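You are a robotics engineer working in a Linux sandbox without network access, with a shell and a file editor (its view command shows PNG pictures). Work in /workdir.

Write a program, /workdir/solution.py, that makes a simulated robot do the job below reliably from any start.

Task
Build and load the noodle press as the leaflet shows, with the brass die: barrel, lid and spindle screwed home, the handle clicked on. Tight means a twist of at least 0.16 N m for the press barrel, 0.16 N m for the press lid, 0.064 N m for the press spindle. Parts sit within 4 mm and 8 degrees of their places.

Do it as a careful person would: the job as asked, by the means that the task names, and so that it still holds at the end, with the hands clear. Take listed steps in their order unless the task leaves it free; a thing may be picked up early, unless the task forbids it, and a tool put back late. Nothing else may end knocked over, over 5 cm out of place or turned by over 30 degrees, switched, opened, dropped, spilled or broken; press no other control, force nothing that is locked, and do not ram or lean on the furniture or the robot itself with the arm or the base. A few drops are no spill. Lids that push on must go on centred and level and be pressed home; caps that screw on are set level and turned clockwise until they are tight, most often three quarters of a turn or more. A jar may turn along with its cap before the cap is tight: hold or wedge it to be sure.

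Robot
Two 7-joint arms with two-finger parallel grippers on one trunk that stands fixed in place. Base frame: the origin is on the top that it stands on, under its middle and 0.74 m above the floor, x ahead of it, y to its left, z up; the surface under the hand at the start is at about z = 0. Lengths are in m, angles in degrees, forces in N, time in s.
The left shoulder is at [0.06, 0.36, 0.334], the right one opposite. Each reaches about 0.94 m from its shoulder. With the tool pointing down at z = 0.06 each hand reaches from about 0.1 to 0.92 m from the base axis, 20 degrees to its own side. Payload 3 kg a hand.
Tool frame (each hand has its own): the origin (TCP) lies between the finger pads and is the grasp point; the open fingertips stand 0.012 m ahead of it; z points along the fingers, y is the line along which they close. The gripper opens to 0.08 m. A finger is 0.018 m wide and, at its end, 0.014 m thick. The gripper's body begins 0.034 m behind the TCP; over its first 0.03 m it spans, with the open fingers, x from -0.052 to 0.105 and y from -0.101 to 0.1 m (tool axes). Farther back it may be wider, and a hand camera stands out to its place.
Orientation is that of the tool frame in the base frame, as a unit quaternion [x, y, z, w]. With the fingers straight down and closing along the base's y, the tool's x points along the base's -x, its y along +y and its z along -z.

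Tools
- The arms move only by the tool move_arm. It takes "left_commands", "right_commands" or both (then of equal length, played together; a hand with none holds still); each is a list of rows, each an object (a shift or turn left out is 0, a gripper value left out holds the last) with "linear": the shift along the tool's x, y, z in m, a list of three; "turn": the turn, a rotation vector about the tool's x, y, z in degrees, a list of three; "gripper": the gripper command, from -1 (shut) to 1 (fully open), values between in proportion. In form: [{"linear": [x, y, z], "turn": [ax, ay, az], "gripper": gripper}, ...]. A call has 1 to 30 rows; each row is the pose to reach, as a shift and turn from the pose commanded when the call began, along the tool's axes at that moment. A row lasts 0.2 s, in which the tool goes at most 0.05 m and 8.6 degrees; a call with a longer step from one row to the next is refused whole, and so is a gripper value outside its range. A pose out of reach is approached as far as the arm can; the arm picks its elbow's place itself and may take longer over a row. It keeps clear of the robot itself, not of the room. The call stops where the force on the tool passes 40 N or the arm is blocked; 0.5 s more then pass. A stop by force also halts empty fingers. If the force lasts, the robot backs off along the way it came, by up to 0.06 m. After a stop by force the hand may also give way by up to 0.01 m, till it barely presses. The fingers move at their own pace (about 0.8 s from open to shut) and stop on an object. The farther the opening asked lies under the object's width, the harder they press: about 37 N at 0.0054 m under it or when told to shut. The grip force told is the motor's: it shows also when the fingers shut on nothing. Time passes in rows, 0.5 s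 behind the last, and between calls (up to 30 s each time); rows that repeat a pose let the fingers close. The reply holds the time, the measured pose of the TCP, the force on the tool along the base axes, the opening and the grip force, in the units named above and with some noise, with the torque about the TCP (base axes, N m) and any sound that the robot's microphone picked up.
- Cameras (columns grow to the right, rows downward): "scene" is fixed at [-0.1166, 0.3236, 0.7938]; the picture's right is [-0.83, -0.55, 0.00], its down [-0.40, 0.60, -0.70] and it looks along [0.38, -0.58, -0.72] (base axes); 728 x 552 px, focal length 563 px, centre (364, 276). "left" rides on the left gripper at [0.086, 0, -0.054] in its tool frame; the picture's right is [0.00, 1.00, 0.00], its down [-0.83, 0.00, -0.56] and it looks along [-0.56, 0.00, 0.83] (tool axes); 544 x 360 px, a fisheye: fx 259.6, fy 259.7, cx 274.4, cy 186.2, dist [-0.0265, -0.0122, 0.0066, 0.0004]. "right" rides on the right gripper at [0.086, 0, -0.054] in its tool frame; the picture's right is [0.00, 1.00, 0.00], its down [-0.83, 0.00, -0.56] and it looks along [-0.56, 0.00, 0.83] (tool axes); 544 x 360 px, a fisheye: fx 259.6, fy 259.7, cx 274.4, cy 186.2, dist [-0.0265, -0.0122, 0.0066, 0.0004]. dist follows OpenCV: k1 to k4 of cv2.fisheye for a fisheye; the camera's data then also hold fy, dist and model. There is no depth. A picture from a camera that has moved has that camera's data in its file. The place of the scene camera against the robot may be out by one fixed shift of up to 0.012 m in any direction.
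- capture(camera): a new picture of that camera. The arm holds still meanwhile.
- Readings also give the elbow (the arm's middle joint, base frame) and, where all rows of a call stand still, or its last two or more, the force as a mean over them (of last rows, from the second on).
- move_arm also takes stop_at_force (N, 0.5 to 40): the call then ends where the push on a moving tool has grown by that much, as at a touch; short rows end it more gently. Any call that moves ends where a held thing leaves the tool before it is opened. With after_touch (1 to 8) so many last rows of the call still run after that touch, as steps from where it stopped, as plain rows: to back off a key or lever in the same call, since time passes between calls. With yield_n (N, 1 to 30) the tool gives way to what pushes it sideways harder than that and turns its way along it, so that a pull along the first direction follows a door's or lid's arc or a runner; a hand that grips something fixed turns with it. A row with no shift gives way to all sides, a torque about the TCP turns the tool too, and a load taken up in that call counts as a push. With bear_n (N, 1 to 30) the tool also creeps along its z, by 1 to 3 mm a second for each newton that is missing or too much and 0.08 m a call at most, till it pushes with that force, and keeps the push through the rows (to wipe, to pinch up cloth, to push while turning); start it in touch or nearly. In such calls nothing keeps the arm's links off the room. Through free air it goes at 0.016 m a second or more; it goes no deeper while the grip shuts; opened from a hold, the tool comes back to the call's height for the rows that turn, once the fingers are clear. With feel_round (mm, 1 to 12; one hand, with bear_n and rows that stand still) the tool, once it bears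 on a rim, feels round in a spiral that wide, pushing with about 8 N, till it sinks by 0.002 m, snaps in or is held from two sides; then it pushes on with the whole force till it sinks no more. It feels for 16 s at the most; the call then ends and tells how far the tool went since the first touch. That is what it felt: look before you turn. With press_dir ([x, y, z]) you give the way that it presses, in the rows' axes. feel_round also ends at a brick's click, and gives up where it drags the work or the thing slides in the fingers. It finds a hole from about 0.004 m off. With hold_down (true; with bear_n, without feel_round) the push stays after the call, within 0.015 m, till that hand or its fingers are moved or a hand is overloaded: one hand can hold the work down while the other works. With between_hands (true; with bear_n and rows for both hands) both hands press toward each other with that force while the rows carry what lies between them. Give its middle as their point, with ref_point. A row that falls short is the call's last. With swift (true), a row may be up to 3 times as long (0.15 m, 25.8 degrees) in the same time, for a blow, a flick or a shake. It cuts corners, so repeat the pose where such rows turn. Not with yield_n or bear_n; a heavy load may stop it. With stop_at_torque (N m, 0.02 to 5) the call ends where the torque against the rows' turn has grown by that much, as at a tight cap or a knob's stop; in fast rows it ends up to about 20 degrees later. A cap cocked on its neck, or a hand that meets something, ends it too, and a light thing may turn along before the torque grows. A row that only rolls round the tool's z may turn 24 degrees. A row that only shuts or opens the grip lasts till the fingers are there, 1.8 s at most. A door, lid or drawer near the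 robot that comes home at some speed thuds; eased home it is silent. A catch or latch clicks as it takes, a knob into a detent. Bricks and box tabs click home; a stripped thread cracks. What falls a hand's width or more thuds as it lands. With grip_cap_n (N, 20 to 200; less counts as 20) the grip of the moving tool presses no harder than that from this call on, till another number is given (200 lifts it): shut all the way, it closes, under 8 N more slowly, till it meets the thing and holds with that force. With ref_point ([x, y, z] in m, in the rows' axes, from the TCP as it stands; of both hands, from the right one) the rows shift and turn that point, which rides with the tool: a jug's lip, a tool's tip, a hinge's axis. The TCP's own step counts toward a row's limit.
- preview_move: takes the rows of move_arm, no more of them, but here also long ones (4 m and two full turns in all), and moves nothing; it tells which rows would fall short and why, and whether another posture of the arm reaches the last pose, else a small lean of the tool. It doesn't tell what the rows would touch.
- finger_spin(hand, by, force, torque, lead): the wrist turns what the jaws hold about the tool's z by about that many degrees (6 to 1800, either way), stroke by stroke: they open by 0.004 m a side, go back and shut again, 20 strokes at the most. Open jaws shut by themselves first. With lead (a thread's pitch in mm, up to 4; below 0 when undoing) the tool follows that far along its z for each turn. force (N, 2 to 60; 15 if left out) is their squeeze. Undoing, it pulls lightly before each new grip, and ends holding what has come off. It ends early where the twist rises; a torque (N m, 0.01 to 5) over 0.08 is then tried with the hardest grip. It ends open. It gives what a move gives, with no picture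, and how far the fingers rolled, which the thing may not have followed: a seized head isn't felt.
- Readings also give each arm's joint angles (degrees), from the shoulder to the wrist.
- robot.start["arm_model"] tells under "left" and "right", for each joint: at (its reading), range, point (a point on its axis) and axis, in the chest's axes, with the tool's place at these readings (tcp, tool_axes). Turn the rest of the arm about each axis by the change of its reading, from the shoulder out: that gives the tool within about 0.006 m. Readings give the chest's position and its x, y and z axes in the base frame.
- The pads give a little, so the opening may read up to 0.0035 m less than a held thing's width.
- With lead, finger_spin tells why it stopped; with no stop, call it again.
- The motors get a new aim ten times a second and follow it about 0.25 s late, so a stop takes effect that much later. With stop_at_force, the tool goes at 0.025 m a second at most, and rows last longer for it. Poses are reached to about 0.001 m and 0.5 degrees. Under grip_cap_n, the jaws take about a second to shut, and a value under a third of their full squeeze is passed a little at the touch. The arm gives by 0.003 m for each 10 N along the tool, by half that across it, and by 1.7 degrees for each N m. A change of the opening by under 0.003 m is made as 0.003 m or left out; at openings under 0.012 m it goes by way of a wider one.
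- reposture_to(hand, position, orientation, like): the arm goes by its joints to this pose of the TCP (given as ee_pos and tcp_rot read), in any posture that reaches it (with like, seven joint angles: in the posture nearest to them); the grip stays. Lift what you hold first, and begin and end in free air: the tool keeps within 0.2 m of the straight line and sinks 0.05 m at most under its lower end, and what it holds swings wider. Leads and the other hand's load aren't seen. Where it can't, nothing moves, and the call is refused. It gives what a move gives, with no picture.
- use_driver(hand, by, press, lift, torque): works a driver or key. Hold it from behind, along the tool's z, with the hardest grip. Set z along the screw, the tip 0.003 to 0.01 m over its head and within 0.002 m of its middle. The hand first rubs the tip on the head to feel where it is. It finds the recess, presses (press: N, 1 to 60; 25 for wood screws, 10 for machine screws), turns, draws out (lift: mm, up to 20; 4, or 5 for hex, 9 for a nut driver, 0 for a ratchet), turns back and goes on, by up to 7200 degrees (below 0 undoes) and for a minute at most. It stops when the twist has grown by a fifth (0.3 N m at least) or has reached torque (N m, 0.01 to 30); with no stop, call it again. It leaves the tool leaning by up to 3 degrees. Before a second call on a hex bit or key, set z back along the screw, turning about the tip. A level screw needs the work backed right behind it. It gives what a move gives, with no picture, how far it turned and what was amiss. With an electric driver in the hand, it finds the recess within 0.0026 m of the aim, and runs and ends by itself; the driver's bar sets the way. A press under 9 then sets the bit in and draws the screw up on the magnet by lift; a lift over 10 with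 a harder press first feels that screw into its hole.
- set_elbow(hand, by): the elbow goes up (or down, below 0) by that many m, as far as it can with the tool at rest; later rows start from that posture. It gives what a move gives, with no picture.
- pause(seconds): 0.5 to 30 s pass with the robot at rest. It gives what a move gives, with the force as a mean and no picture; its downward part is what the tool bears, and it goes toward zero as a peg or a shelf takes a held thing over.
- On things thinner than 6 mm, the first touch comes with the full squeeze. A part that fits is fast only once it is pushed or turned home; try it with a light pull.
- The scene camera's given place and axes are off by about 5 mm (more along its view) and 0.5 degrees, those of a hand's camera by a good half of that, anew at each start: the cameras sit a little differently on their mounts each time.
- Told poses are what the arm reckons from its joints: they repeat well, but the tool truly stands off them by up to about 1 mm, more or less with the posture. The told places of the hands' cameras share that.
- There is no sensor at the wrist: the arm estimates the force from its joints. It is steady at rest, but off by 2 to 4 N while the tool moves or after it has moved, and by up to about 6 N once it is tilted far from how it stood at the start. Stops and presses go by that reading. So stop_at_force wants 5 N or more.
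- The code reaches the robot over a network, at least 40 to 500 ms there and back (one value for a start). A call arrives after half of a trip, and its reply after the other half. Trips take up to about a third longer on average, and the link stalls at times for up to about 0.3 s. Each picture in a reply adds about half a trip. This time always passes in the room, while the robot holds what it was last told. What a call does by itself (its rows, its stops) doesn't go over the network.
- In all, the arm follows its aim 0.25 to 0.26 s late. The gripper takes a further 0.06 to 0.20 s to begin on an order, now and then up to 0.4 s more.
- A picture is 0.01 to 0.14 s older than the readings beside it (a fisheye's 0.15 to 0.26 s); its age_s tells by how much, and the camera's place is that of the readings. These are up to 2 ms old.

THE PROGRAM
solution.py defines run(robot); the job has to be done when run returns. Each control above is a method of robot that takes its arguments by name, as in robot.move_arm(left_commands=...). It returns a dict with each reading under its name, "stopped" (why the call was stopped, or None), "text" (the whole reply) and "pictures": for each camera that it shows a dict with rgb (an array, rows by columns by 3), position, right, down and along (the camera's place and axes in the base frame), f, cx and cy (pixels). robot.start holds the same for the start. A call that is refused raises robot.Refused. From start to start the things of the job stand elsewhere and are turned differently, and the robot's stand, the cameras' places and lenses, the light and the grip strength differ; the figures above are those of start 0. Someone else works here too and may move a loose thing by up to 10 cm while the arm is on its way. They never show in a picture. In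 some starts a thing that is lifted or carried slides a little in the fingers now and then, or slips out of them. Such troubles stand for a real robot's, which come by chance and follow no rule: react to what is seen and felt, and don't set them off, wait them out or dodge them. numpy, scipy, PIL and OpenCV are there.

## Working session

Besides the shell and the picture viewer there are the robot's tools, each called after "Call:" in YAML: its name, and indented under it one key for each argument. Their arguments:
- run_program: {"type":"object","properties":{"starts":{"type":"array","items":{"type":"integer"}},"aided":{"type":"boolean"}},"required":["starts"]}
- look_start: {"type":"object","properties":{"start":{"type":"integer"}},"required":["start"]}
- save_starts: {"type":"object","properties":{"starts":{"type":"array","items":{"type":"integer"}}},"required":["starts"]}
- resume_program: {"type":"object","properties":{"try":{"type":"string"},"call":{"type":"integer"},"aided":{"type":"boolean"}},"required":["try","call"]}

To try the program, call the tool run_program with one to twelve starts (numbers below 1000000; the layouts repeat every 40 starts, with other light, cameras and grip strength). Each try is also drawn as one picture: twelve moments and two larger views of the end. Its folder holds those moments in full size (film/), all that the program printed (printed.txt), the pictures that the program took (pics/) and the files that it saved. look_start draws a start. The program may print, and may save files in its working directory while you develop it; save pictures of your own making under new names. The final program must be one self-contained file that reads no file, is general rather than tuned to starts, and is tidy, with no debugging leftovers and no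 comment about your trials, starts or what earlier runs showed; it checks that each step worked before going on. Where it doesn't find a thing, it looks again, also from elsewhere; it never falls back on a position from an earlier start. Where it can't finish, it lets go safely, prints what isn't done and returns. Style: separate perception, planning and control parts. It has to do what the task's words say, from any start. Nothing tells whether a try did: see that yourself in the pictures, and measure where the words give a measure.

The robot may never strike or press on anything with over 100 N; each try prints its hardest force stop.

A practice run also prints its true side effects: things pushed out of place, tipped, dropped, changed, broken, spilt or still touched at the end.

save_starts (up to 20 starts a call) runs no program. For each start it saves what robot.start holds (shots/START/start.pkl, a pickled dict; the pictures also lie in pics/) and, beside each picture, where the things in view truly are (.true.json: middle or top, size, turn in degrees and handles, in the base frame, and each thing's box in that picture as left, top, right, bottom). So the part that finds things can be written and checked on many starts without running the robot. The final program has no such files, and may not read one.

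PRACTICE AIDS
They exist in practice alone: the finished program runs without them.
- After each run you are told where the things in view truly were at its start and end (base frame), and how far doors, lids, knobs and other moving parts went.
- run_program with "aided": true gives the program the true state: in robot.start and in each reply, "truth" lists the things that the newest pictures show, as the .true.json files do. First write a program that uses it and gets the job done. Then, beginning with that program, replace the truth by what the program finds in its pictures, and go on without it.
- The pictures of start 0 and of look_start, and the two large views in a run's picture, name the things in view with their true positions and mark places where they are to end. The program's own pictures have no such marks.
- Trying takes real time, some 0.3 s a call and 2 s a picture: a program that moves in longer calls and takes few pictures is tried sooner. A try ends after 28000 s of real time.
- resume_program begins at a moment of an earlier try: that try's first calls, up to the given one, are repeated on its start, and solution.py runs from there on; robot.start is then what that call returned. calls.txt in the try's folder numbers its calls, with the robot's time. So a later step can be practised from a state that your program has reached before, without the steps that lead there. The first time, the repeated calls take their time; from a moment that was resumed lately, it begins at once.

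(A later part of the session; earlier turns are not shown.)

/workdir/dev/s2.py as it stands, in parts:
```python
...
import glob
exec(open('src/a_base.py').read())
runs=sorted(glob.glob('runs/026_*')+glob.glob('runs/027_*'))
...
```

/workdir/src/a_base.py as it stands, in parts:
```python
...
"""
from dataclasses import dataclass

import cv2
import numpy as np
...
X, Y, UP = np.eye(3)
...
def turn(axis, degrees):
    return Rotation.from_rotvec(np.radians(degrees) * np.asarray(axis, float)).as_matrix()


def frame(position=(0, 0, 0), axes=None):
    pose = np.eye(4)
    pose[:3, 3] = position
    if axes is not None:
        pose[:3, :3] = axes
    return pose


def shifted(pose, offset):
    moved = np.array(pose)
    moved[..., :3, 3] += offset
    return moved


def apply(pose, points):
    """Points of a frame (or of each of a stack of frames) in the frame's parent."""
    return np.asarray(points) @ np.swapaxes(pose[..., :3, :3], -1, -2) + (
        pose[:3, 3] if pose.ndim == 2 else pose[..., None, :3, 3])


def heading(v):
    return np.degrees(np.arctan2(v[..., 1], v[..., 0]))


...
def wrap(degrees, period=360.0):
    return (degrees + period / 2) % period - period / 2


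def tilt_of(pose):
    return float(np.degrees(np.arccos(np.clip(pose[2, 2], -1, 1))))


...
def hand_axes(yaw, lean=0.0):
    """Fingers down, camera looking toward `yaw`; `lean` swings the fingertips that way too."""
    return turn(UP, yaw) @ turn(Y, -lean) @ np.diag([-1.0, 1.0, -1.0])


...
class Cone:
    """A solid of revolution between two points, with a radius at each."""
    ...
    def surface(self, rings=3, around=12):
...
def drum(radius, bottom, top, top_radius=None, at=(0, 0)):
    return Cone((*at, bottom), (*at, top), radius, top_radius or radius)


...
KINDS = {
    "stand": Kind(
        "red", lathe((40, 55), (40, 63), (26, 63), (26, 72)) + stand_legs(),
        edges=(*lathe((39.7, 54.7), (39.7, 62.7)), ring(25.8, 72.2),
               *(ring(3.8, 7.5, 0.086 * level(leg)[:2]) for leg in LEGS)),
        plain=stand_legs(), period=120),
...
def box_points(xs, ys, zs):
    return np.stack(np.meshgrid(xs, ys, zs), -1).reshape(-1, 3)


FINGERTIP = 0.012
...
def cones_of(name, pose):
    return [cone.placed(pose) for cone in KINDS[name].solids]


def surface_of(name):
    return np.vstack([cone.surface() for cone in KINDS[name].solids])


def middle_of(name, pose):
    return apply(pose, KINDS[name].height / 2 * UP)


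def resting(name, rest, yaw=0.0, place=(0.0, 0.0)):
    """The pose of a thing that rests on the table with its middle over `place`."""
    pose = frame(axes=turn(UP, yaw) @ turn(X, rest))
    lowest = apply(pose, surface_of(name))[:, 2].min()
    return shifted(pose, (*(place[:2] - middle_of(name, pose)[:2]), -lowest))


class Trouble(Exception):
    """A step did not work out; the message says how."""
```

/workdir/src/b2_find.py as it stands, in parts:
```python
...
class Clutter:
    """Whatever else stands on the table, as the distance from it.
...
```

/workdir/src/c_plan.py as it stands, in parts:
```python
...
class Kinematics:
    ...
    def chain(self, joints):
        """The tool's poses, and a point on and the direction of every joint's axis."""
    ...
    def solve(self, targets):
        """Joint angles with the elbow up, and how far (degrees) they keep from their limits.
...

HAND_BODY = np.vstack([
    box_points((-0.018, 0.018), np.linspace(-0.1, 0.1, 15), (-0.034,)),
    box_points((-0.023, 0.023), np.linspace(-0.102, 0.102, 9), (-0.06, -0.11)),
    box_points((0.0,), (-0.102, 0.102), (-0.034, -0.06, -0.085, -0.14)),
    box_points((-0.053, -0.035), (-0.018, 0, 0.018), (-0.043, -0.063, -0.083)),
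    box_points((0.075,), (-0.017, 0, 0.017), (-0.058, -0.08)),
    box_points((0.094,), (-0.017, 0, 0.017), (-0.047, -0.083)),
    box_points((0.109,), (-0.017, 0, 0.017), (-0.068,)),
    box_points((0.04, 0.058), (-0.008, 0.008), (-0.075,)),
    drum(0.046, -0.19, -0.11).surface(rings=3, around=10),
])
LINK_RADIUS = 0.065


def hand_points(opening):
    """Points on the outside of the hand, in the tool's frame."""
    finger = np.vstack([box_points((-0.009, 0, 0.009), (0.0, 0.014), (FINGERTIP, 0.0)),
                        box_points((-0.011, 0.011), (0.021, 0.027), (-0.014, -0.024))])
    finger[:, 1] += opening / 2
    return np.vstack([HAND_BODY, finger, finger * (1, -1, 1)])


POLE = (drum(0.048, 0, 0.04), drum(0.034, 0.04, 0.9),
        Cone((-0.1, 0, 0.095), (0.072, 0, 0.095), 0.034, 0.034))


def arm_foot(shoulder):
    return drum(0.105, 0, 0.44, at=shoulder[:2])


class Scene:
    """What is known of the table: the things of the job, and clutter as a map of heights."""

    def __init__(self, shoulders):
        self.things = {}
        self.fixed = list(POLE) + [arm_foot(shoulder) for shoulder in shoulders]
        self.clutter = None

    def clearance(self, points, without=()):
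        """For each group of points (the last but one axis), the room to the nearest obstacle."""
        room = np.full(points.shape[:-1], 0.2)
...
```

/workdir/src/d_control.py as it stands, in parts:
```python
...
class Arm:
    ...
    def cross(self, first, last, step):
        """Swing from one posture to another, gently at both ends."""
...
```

```bash
cd /workdir; cp -r src /tmp/src_old; python3 - <<'E'
import re
s=open('src/c_plan.py').read()
head=s[:s.index('HAND_BODY = ')]
body='''HAND_BODY = np.vstack([
    box_points((-0.018, 0.018), np.linspace(-0.1, 0.1, 15), (-0.034,)),
    box_points((-0.023, 0.023), np.linspace(-0.102, 0.102, 9), (-0.06, -0.11)),
    box_points((0.0,), (-0.102, 0.102), (-0.034, -0.06, -0.085, -0.14)),
    box_points((-0.053, -0.035), (-0.018, 0, 0.018), (-0.043, -0.063, -0.083)),
    box_points((0.075,), (-0.017, 0, 0.017), (-0.058, -0.08)),
    box_points((0.094,), (-0.017, 0, 0.017), (-0.047, -0.083)),
    box_points((0.109,), (-0.017, 0, 0.017), (-0.068,)),
    box_points((0.04, 0.058), (-0.008, 0.008), (-0.075,)),
    drum(0.046, -0.19, -0.11).surface(rings=3, around=10),
])
LINK_RADIUS = 0.065
CAMERA_PLACE, CAMERA_SIGHT = np.array([0.086, 0, -0.054]), np.array([-0.56, 0, 0.83])


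def finger_points(opening):
    """Points on the outside of both fingers, in the tool's frame."""
    finger = np.vstack([box_points((-0.009, 0, 0.009), (0.0, 0.014), (FINGERTIP, 0.0)),
                        box_points((-0.011, 0.011), (0.021, 0.027), (-0.014, -0.024))])
    finger[:, 1] += opening / 2
    return np.vstack([finger, finger * (1, -1, 1)])


def hand_points(opening):
    return np.vstack([HAND_BODY, finger_points(opening)])


def clearance_from(cones, points):
    """For each group of points (the last but one axis), the room to the nearest cone."""
    room = np.full(points.shape[:-2], 0.2)
    low, high = points.reshape(-1, 3).min(axis=0), points.reshape(-1, 3).max(axis=0)
    for cone in cones:
        reach = max(cone.start_radius, cone.end_radius) + 0.1
        ends = np.array([cone.start, cone.end])
        if np.all(ends.max(axis=0) + reach > low) and np.all(ends.min(axis=0) - reach < high):
            room = np.minimum(room, cone.clearance(points).min(axis=-1))
    return room


class Scene:
    """What is known of the table: the robot's own feet, the things of the job, and clutter."""

    def __init__(self, shoulders):
        self.fixed = [drum(0.048, 0, 0.04), drum(0.034, 0.04, 0.9),
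                      Cone((-0.1, 0, 0.095), (0.072, 0, 0.095), 0.034, 0.034),
                      *(drum(0.105, 0, 0.44, at=shoulder[:2]) for shoulder in shoulders)]
        self.things = {}
        self.press = ["stand"]
        self.clutter = None

    def cones(self, names):
        return [cone for name in names if name in self.things
                for cone in cones_of(name, self.things[name])]

    def clearance(self, points, without=()):
        """For each group of points, the room to the nearest obstacle other than the table."""
        cones = self.fixed + self.cones(name for name in self.things if name not in without)
        if self.clutter is None:
            unknown = points[..., 2] - Clutter.TALLEST
        else:
            unknown = self.clutter.clearance(points)
        return np.minimum(clearance_from(cones, points), unknown.min(axis=-1))


@dataclass(frozen=True)
class Part:
    """How a part is held and where it goes.  The last heights are those of its underside."""
    width: float        # between the fingers
    bare: float         # the length of its lower end that the fingers leave free
    middles: tuple      # where along its axis it may be taken when it lies on its side
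    wobble: float       # the tilt from which it still settles upright on the table
    rim: float          # where it would catch on the rim of what takes it
    seat: float         # where the hand lets go of it
    home: float         # where it ends
    pitch: float = 0.0  # of its thread, in millimetres
    torque: float = 0.0


PARTS = {
    "die": Part(0.044, 0.006, (0.007,), 35, 0.072, 0.067, 0.067),
    "barrel": Part(0.051, 0.063, (0.074, 0.058, 0.042), 8, 0.072, 0.068, 0.062, 3, 0.4),
    "dough": Part(0.040, 0.046, (0.042, 0.030), 4, 0.154, 0.110, 0.081),
    "piston": Part(0.044, 0.015, (0.013,), 25, 0.154, 0.141, 0.141),
    "lid": Part(0.058, 0.008, (0.015,), 25, 0.154, 0.149, 0.143, 3, 0.4),
    "spindle": Part(0.020, 0.068, (0.079,), 0, 0.180, 0.179, 0.167, 4, 0.2),
    "handle": Part(0.026, 0.004, (), 42, 0.267, 0.254, 0.253),
}
HANDLE_YAW = 90.0
STARTING_TURN = 150


@dataclass
class Grasp:
    arm: object
    name: str
    tool: np.ndarray
    in_hand: np.ndarray
    opening: float
    cost: float

    @property
    def style(self):
        """What all grasps share that hold a part in the same way but for a turn about its axis."""
        axis, place = self.in_hand[:3, 2], self.in_hand[:3, 3]
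        return (self.arm.name, self.name, *np.rint(20 * axis), *np.rint(500 * place))


@dataclass
class Transfer:
    """One grasp and where it takes the part: onto the press, or to another pose on the table."""
    grasp: Grasp
    goal: np.ndarray
    to_press: bool


class Planner:
    """Chooses arms, grasps, viewpoints and routes that keep clear of everything in the scene."""

    LEAST_ROOM = 0.003
    LEAST_MARGIN = 4.0
    HOVER = 0.06

    def __init__(self, scene, arms):
        self.scene, self.arms = scene, arms

    def room(self, arm, tools, joints, points, without=()):
        """At each pose: the room around these points of the hand and around the arm, and the
        height of the lowest of them."""
        points, links = apply(tools, points), arm.kinematics.links(joints)[:, 5:]
        return (np.minimum(self.scene.clearance(points, without),
                           self.scene.clearance(links, without) - LINK_RADIUS + 0.02),
                np.minimum(points[..., 2].min(axis=1), links[..., 2].min(axis=1) - LINK_RADIUS))

    def rate(self, arm, tools, points, without=(), hover=HOVER):
        """The cost of working at each pose and of coming down to it; infinite where unfit."""
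        costs = np.full(len(tools), np.inf)
        placed = apply(tools, points)
        fit = np.flatnonzero((placed[..., 2].min(axis=1) > 0.0015)
                             & (self.scene.clearance(placed, without) > self.LEAST_ROOM))
        if len(fit):
            stages = np.concatenate([tools[fit], shifted(tools[fit], hover * UP)])
            joints, margin = arm.kinematics.solve(stages)
            room, lowest = self.room(arm, stages, joints, points, without)
            margin, room, lowest = (values.reshape(2, -1).min(axis=0)
                                    for values in (margin, room, lowest))
            cost = (0.012 / np.clip(room, 1e-4, 0.03) + 12 / np.clip(margin, 0.01, 30)
                    + np.abs(joints[:len(fit), 6] + 45) / 600 + (1 + tools[fit, 2, 2]) * 2)
            good = (room > self.LEAST_ROOM) & (margin > self.LEAST_MARGIN) & (lowest > 0.0015)
            costs[fit[good]] = cost[good]
        return costs

    def viewpoint(self, arm, target, reach, yaw, lean=0.0, spread=180):
        """The fit pose nearest to this yaw and lean whose camera sees `target` from `reach` away."""
        choices = np.array([(swing, tip) for swing in range(-spread, spread + 1, 15)
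                            for tip in (0, -15, 15, -30, 30)])
        tools = np.array([frame(target, hand_axes(yaw + swing, lean + tip))
                          @ frame(-CAMERA_PLACE - reach * CAMERA_SIGHT) for swing, tip in choices])
        costs = self.rate(arm, tools, hand_points(arm.gap), hover=0.01)
        costs += np.abs(choices) @ (1 / 60, 1 / 25)
        return tools[np.argmin(costs)] if np.isfinite(costs.min()) else None

    def grasp_poses(self, name, pose, step):
        """Tool poses that take a part, at every `step` degrees of the hand's yaw and lean."""
        part, axis = PARTS[name], pose[:3, 2]
        leans = np.arange(-60, 61, step)
        if name == "handle" and axis[2] < 0.7:
            return [frame(apply(pose, (along, 0, 0.0125)),
                          turn(pose[:3, 0], roll) @ hand_axes(heading(pose[:3, 0]) + flip, lean))
                    for along in (0.03, -0.03) for flip in (0, 180) for roll in (0, 10, -10)
                    for lean in (0, 20, -20)]
        if abs(axis[2]) < 0.7:
            return [frame(apply(pose, along * UP), hand_axes(heading(axis) + flip, lean))
                    for along in part.middles for flip in (0, 180) for lean in leans]
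        yaws = {"handle": (0, 180), "spindle": range(0, 360, 60)}.get(name, np.arange(0, 360, step))
        poses = []
        for lean in leans[np.abs(leans) <= 45]:
            dip = apply(frame(axes=hand_axes(0, lean)), finger_points(0))[:, 2].min()
            along = part.bare - dip if axis[2] > 0 else min(0.014, KINDS[name].height / 2)
            poses += [frame(apply(pose, along * UP), hand_axes(heading(pose[:3, 0]) + yaw, lean))
                      for yaw in yaws]
        return poses

    def grasps(self, name, pose, step=15, spares=(0.018, 0.010)):
        """The fit grasps on a part at `pose`: the best of each style, the best first."""
        found = []
        for spare in spares:
            opening = min(PARTS[name].width + spare, 0.08)
            tools = np.array(self.grasp_poses(name, pose, step))
            lowest = apply(tools, finger_points(opening))[..., 2].min(axis=1)
            tools[:, 2, 3] += np.maximum(0.0025 - lowest, 0)
            tools = tools[clearance_from(cones_of(name, pose), apply(tools, HAND_BODY)) > 0.001]
            for arm in self.arms:
                costs = self.rate(arm, tools, hand_points(opening), (name,)) + 0.012 / spare
                found += [Grasp(arm, name, tool, np.linalg.inv(tool) @ pose, opening, cost)
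                          for tool, cost in zip(tools, costs) if np.isfinite(cost)]
        styles = {}
        for grasp in sorted(found, key=lambda grasp: grasp.cost):
            styles.setdefault(grasp.style, grasp)
        return list(styles.values())

    def seat(self, grasp):
        """The best pose on the press for a part that is held this way, and its cost."""
        name, part, yaws = grasp.name, PARTS[grasp.name], np.arange(0, 360, 15)
        poses = np.array([frame((*grasp.arm.press[:2], part.seat), turn(UP, yaw)) for yaw in yaws])
        tools = poses @ np.linalg.inv(grasp.in_hand)
        costs = self.rate(grasp.arm, tools, hand_points(part.width + 0.012), [*self.scene.press, name],
                          hover=part.rim - part.seat + 0.03)
        press = self.scene.cones(self.scene.press)
        costs[clearance_from(press, apply(tools, finger_points(part.width))) < 0.0002] = np.inf
        costs[clearance_from(press, apply(tools, HAND_BODY)) < 0.005] = np.inf
        if name == "spindle":
            costs = np.max([np.roll(costs, ahead) for ahead in range(STARTING_TURN // 15 + 2)], 0)
        if name == "handle":
            costs += np.abs(wrap(yaws - HANDLE_YAW, 180)) / 30
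        return poses[np.argmin(costs)], costs.min()

    def straight_to_press(self, grasps):
        """The best transfer with one of these grasps that ends on the press, or None."""
        best, least = None, np.inf
        for grasp in grasps:
            if grasp.cost + 0.8 < least:
                goal, cost = self.seat(grasp)
                if grasp.cost + cost < least:
                    best, least = Transfer(grasp, goal, True), grasp.cost + cost
        return best

    def spots(self, name, near, count=8):
        """Places on the bare table with much room around them, the best first."""
        places = box_points(np.arange(0.16, 0.56, 0.02), np.arange(-0.5, 0.51, 0.02), (0.008,))
        places = places[self.scene.clutter.bare(places)]
        room = self.scene.clearance(places[:, None], (name,))
        merit = np.where(room > 0.045, np.minimum(room, 0.13), -np.inf)
        merit -= 0.04 * np.linalg.norm(places - near, axis=1)
        chosen = []
        while len(chosen) < count and np.isfinite(merit.max()):
            chosen.append(places[np.argmax(merit)])
            merit[np.linalg.norm(places - chosen[-1], axis=1) < 0.09] = -np.inf
        return chosen

    def attitudes(self, grasp):
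        """Ways to tip the held part and let go, each as: how many quarter turns from upright it
        then rests, its axes when let go, its axes at rest, and a cost."""
        name, pose = grasp.name, grasp.tool @ grasp.in_hand
        pivot = pose[:3, 0] if name == "handle" else grasp.tool[:3, 1]
        now = np.degrees(np.arctan2(np.cross(UP, pose[:3, 2]) @ pivot, pose[2, 2]))
        for rest in KINDS[name].rests:
            wobble = PARTS[name].wobble if rest == 0 or name == "handle" else 6
            for angle in {wrap(rest), wrap(-rest)}:
                swing = wrap(angle - now)
                if abs(swing) < 100 and rest < abs(now) + 20:
                    for short in np.unique(np.linspace(0, wobble * (abs(swing) > 45), 4)):
                        yield (round(rest / 90), turn(pivot, swing - np.sign(swing) * short)
                               @ pose[:3, :3], turn(pivot, swing) @ pose[:3, :3], short / 15)

    def lay_downs(self, grasp, spots):
        """Fit ways to set the held part on these spots, each as: its quarter turns from upright,
        a cost, its pose when let go, and its pose at rest."""
        name, yaws, ways = grasp.name, range(0, 360, 30), []
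        points = np.vstack([hand_points(grasp.opening), apply(grasp.in_hand, surface_of(name))])
        for quarters, held, settled, penalty in self.attitudes(grasp):
            poses = np.array([on_table(name, turn(UP, yaw) @ held, spot)
                              for spot in spots for yaw in yaws])
            tools = poses @ np.linalg.inv(grasp.in_hand)
            drop = max(0.003 - apply(tools[0], hand_points(grasp.opening))[:, 2].min(), 0)
            if drop > 0.0006 * PARTS[name].wobble:
                continue
            costs = self.rate(grasp.arm, shifted(tools, (drop + 0.002) * UP), points, (name,))
            for index, row in enumerate(costs.reshape(len(spots), -1)):
                pose = shifted(poses[index * len(yaws) + np.argmin(row)], drop * UP)
                rest = on_table(name, pose[:3, :3] @ held.T @ settled, spots[index])
                ways.append((quarters, row.min() + penalty + 100 * drop + 0.1 * index, pose, rest))
        return sorted((way for way in ways if np.isfinite(way[1])), key=lambda way: way[:2])

    def transfer(self, name):
        """The next move that brings a part on toward the press."""
        pose = self.scene.things[name]
        spots = self.spots(name, pose[:3, 3])
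        for options in ({}, {"step": 5, "spares": (0.007,)}):
            grasps = self.grasps(name, pose, **options)
            direct = self.straight_to_press(grasps)
            if direct:
                return direct
            ways = [(quarters, grasp.cost + cost, Transfer(grasp, goal, False), rest)
                    for grasp in grasps[:16]
                    for quarters, cost, goal, rest in self.lay_downs(grasp, spots)[:6]]
            for quarters, _, transfer, rest in sorted(ways, key=lambda way: way[:2])[:12]:
                if 0 < quarters < round(tilt_of(pose) / 90) or self.straight_to_press(
                        self.grasps(name, rest, spares=(0.018,))):
                    return transfer
        raise Trouble(f"the {name} can't be taken where it lies")

    def route(self, arm, goal, points, without=()):
        """Up, across and down to `goal`, as low as is safe: the postures that begin and end the
        way across."""
        best = None
        for height in (0.0, 0.08, 0.12, 0.16, 0.20, 0.25, 0.30, 0.35, 0.42):
            above = np.array([shifted(pose, max(height - pose[2, 3], 0) * UP)
                              for pose in (arm.aim, goal)])
            (first, last), margin = arm.kinematics.solve(above)
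            if margin[1] < 1:
                continue
            if margin[0] < 0 or np.abs(first - arm.joints)[[4, 6]].max() > 150:
                first = arm.joints
            joints = first + np.linspace(0, 1, 24)[:, None] * (last - first)
            room = np.minimum(*self.room(arm, arm.kinematics.chain(joints)[0], joints, points, without))
            wanted = min(0.03, room[0] - 0.002, room[-1] - 0.002)
            score = min(room.min() - wanted, 0) + min(room.min() - 0.02, 0)
            if best is None or score > best[0] + 1e-4:
                best = (score, room.min(), first, last)
            if score == 0:
                break
        if best is None or best[1] < self.LEAST_ROOM:
            raise Trouble(f"there is no free way for the {arm.name} arm")
        return best[2:]
'''
open('src/c_plan.py','w').write(head+body)
s=open('src/a_base.py').read()
old=s[s.index('def resting('):s.index('class Trouble')]
s=s.replace(old,'''def on_table(name, axes, place):
    """The pose of a thing with these axes that touches the table with its middle over `place`."""
    pose = frame(axes=axes)
    lowest = apply(pose, surface_of(name))[:, 2].min()
    return shifted(pose, (*(place[:2] - middle_of(name, pose)[:2]), -lowest))


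def resting(name, rest, yaw=0.0, place=(0.0, 0.0)):
    return on_table(name, turn(UP, yaw) @ turn(X, rest), place)


''').replace('''def surface_of(name):
    return np.vstack([cone.surface() for cone in KINDS[name].solids])''','''@cache
def surface_of(name):
    return np.vstack([cone.surface(around=24) for cone in KINDS[name].solids])''').replace('from dataclasses import dataclass\n','from dataclasses import dataclass\nfrom functools import cache\n')
open('src/a_base.py','w').write(s)
E
python3 --version; grep -n "hexagon" src/a_base.py
```

```text
Python 3.13.15
155:def hexagon(radius, height):
156:    """A hexagon's sides, as thin rods; two of its corners lie on the x axis."""
204:        edges=(*lathe((5.8, 0), (5.8, 72)), *hexagon(0.0115, 0.072), *hexagon(0.0115, 0.086),
```

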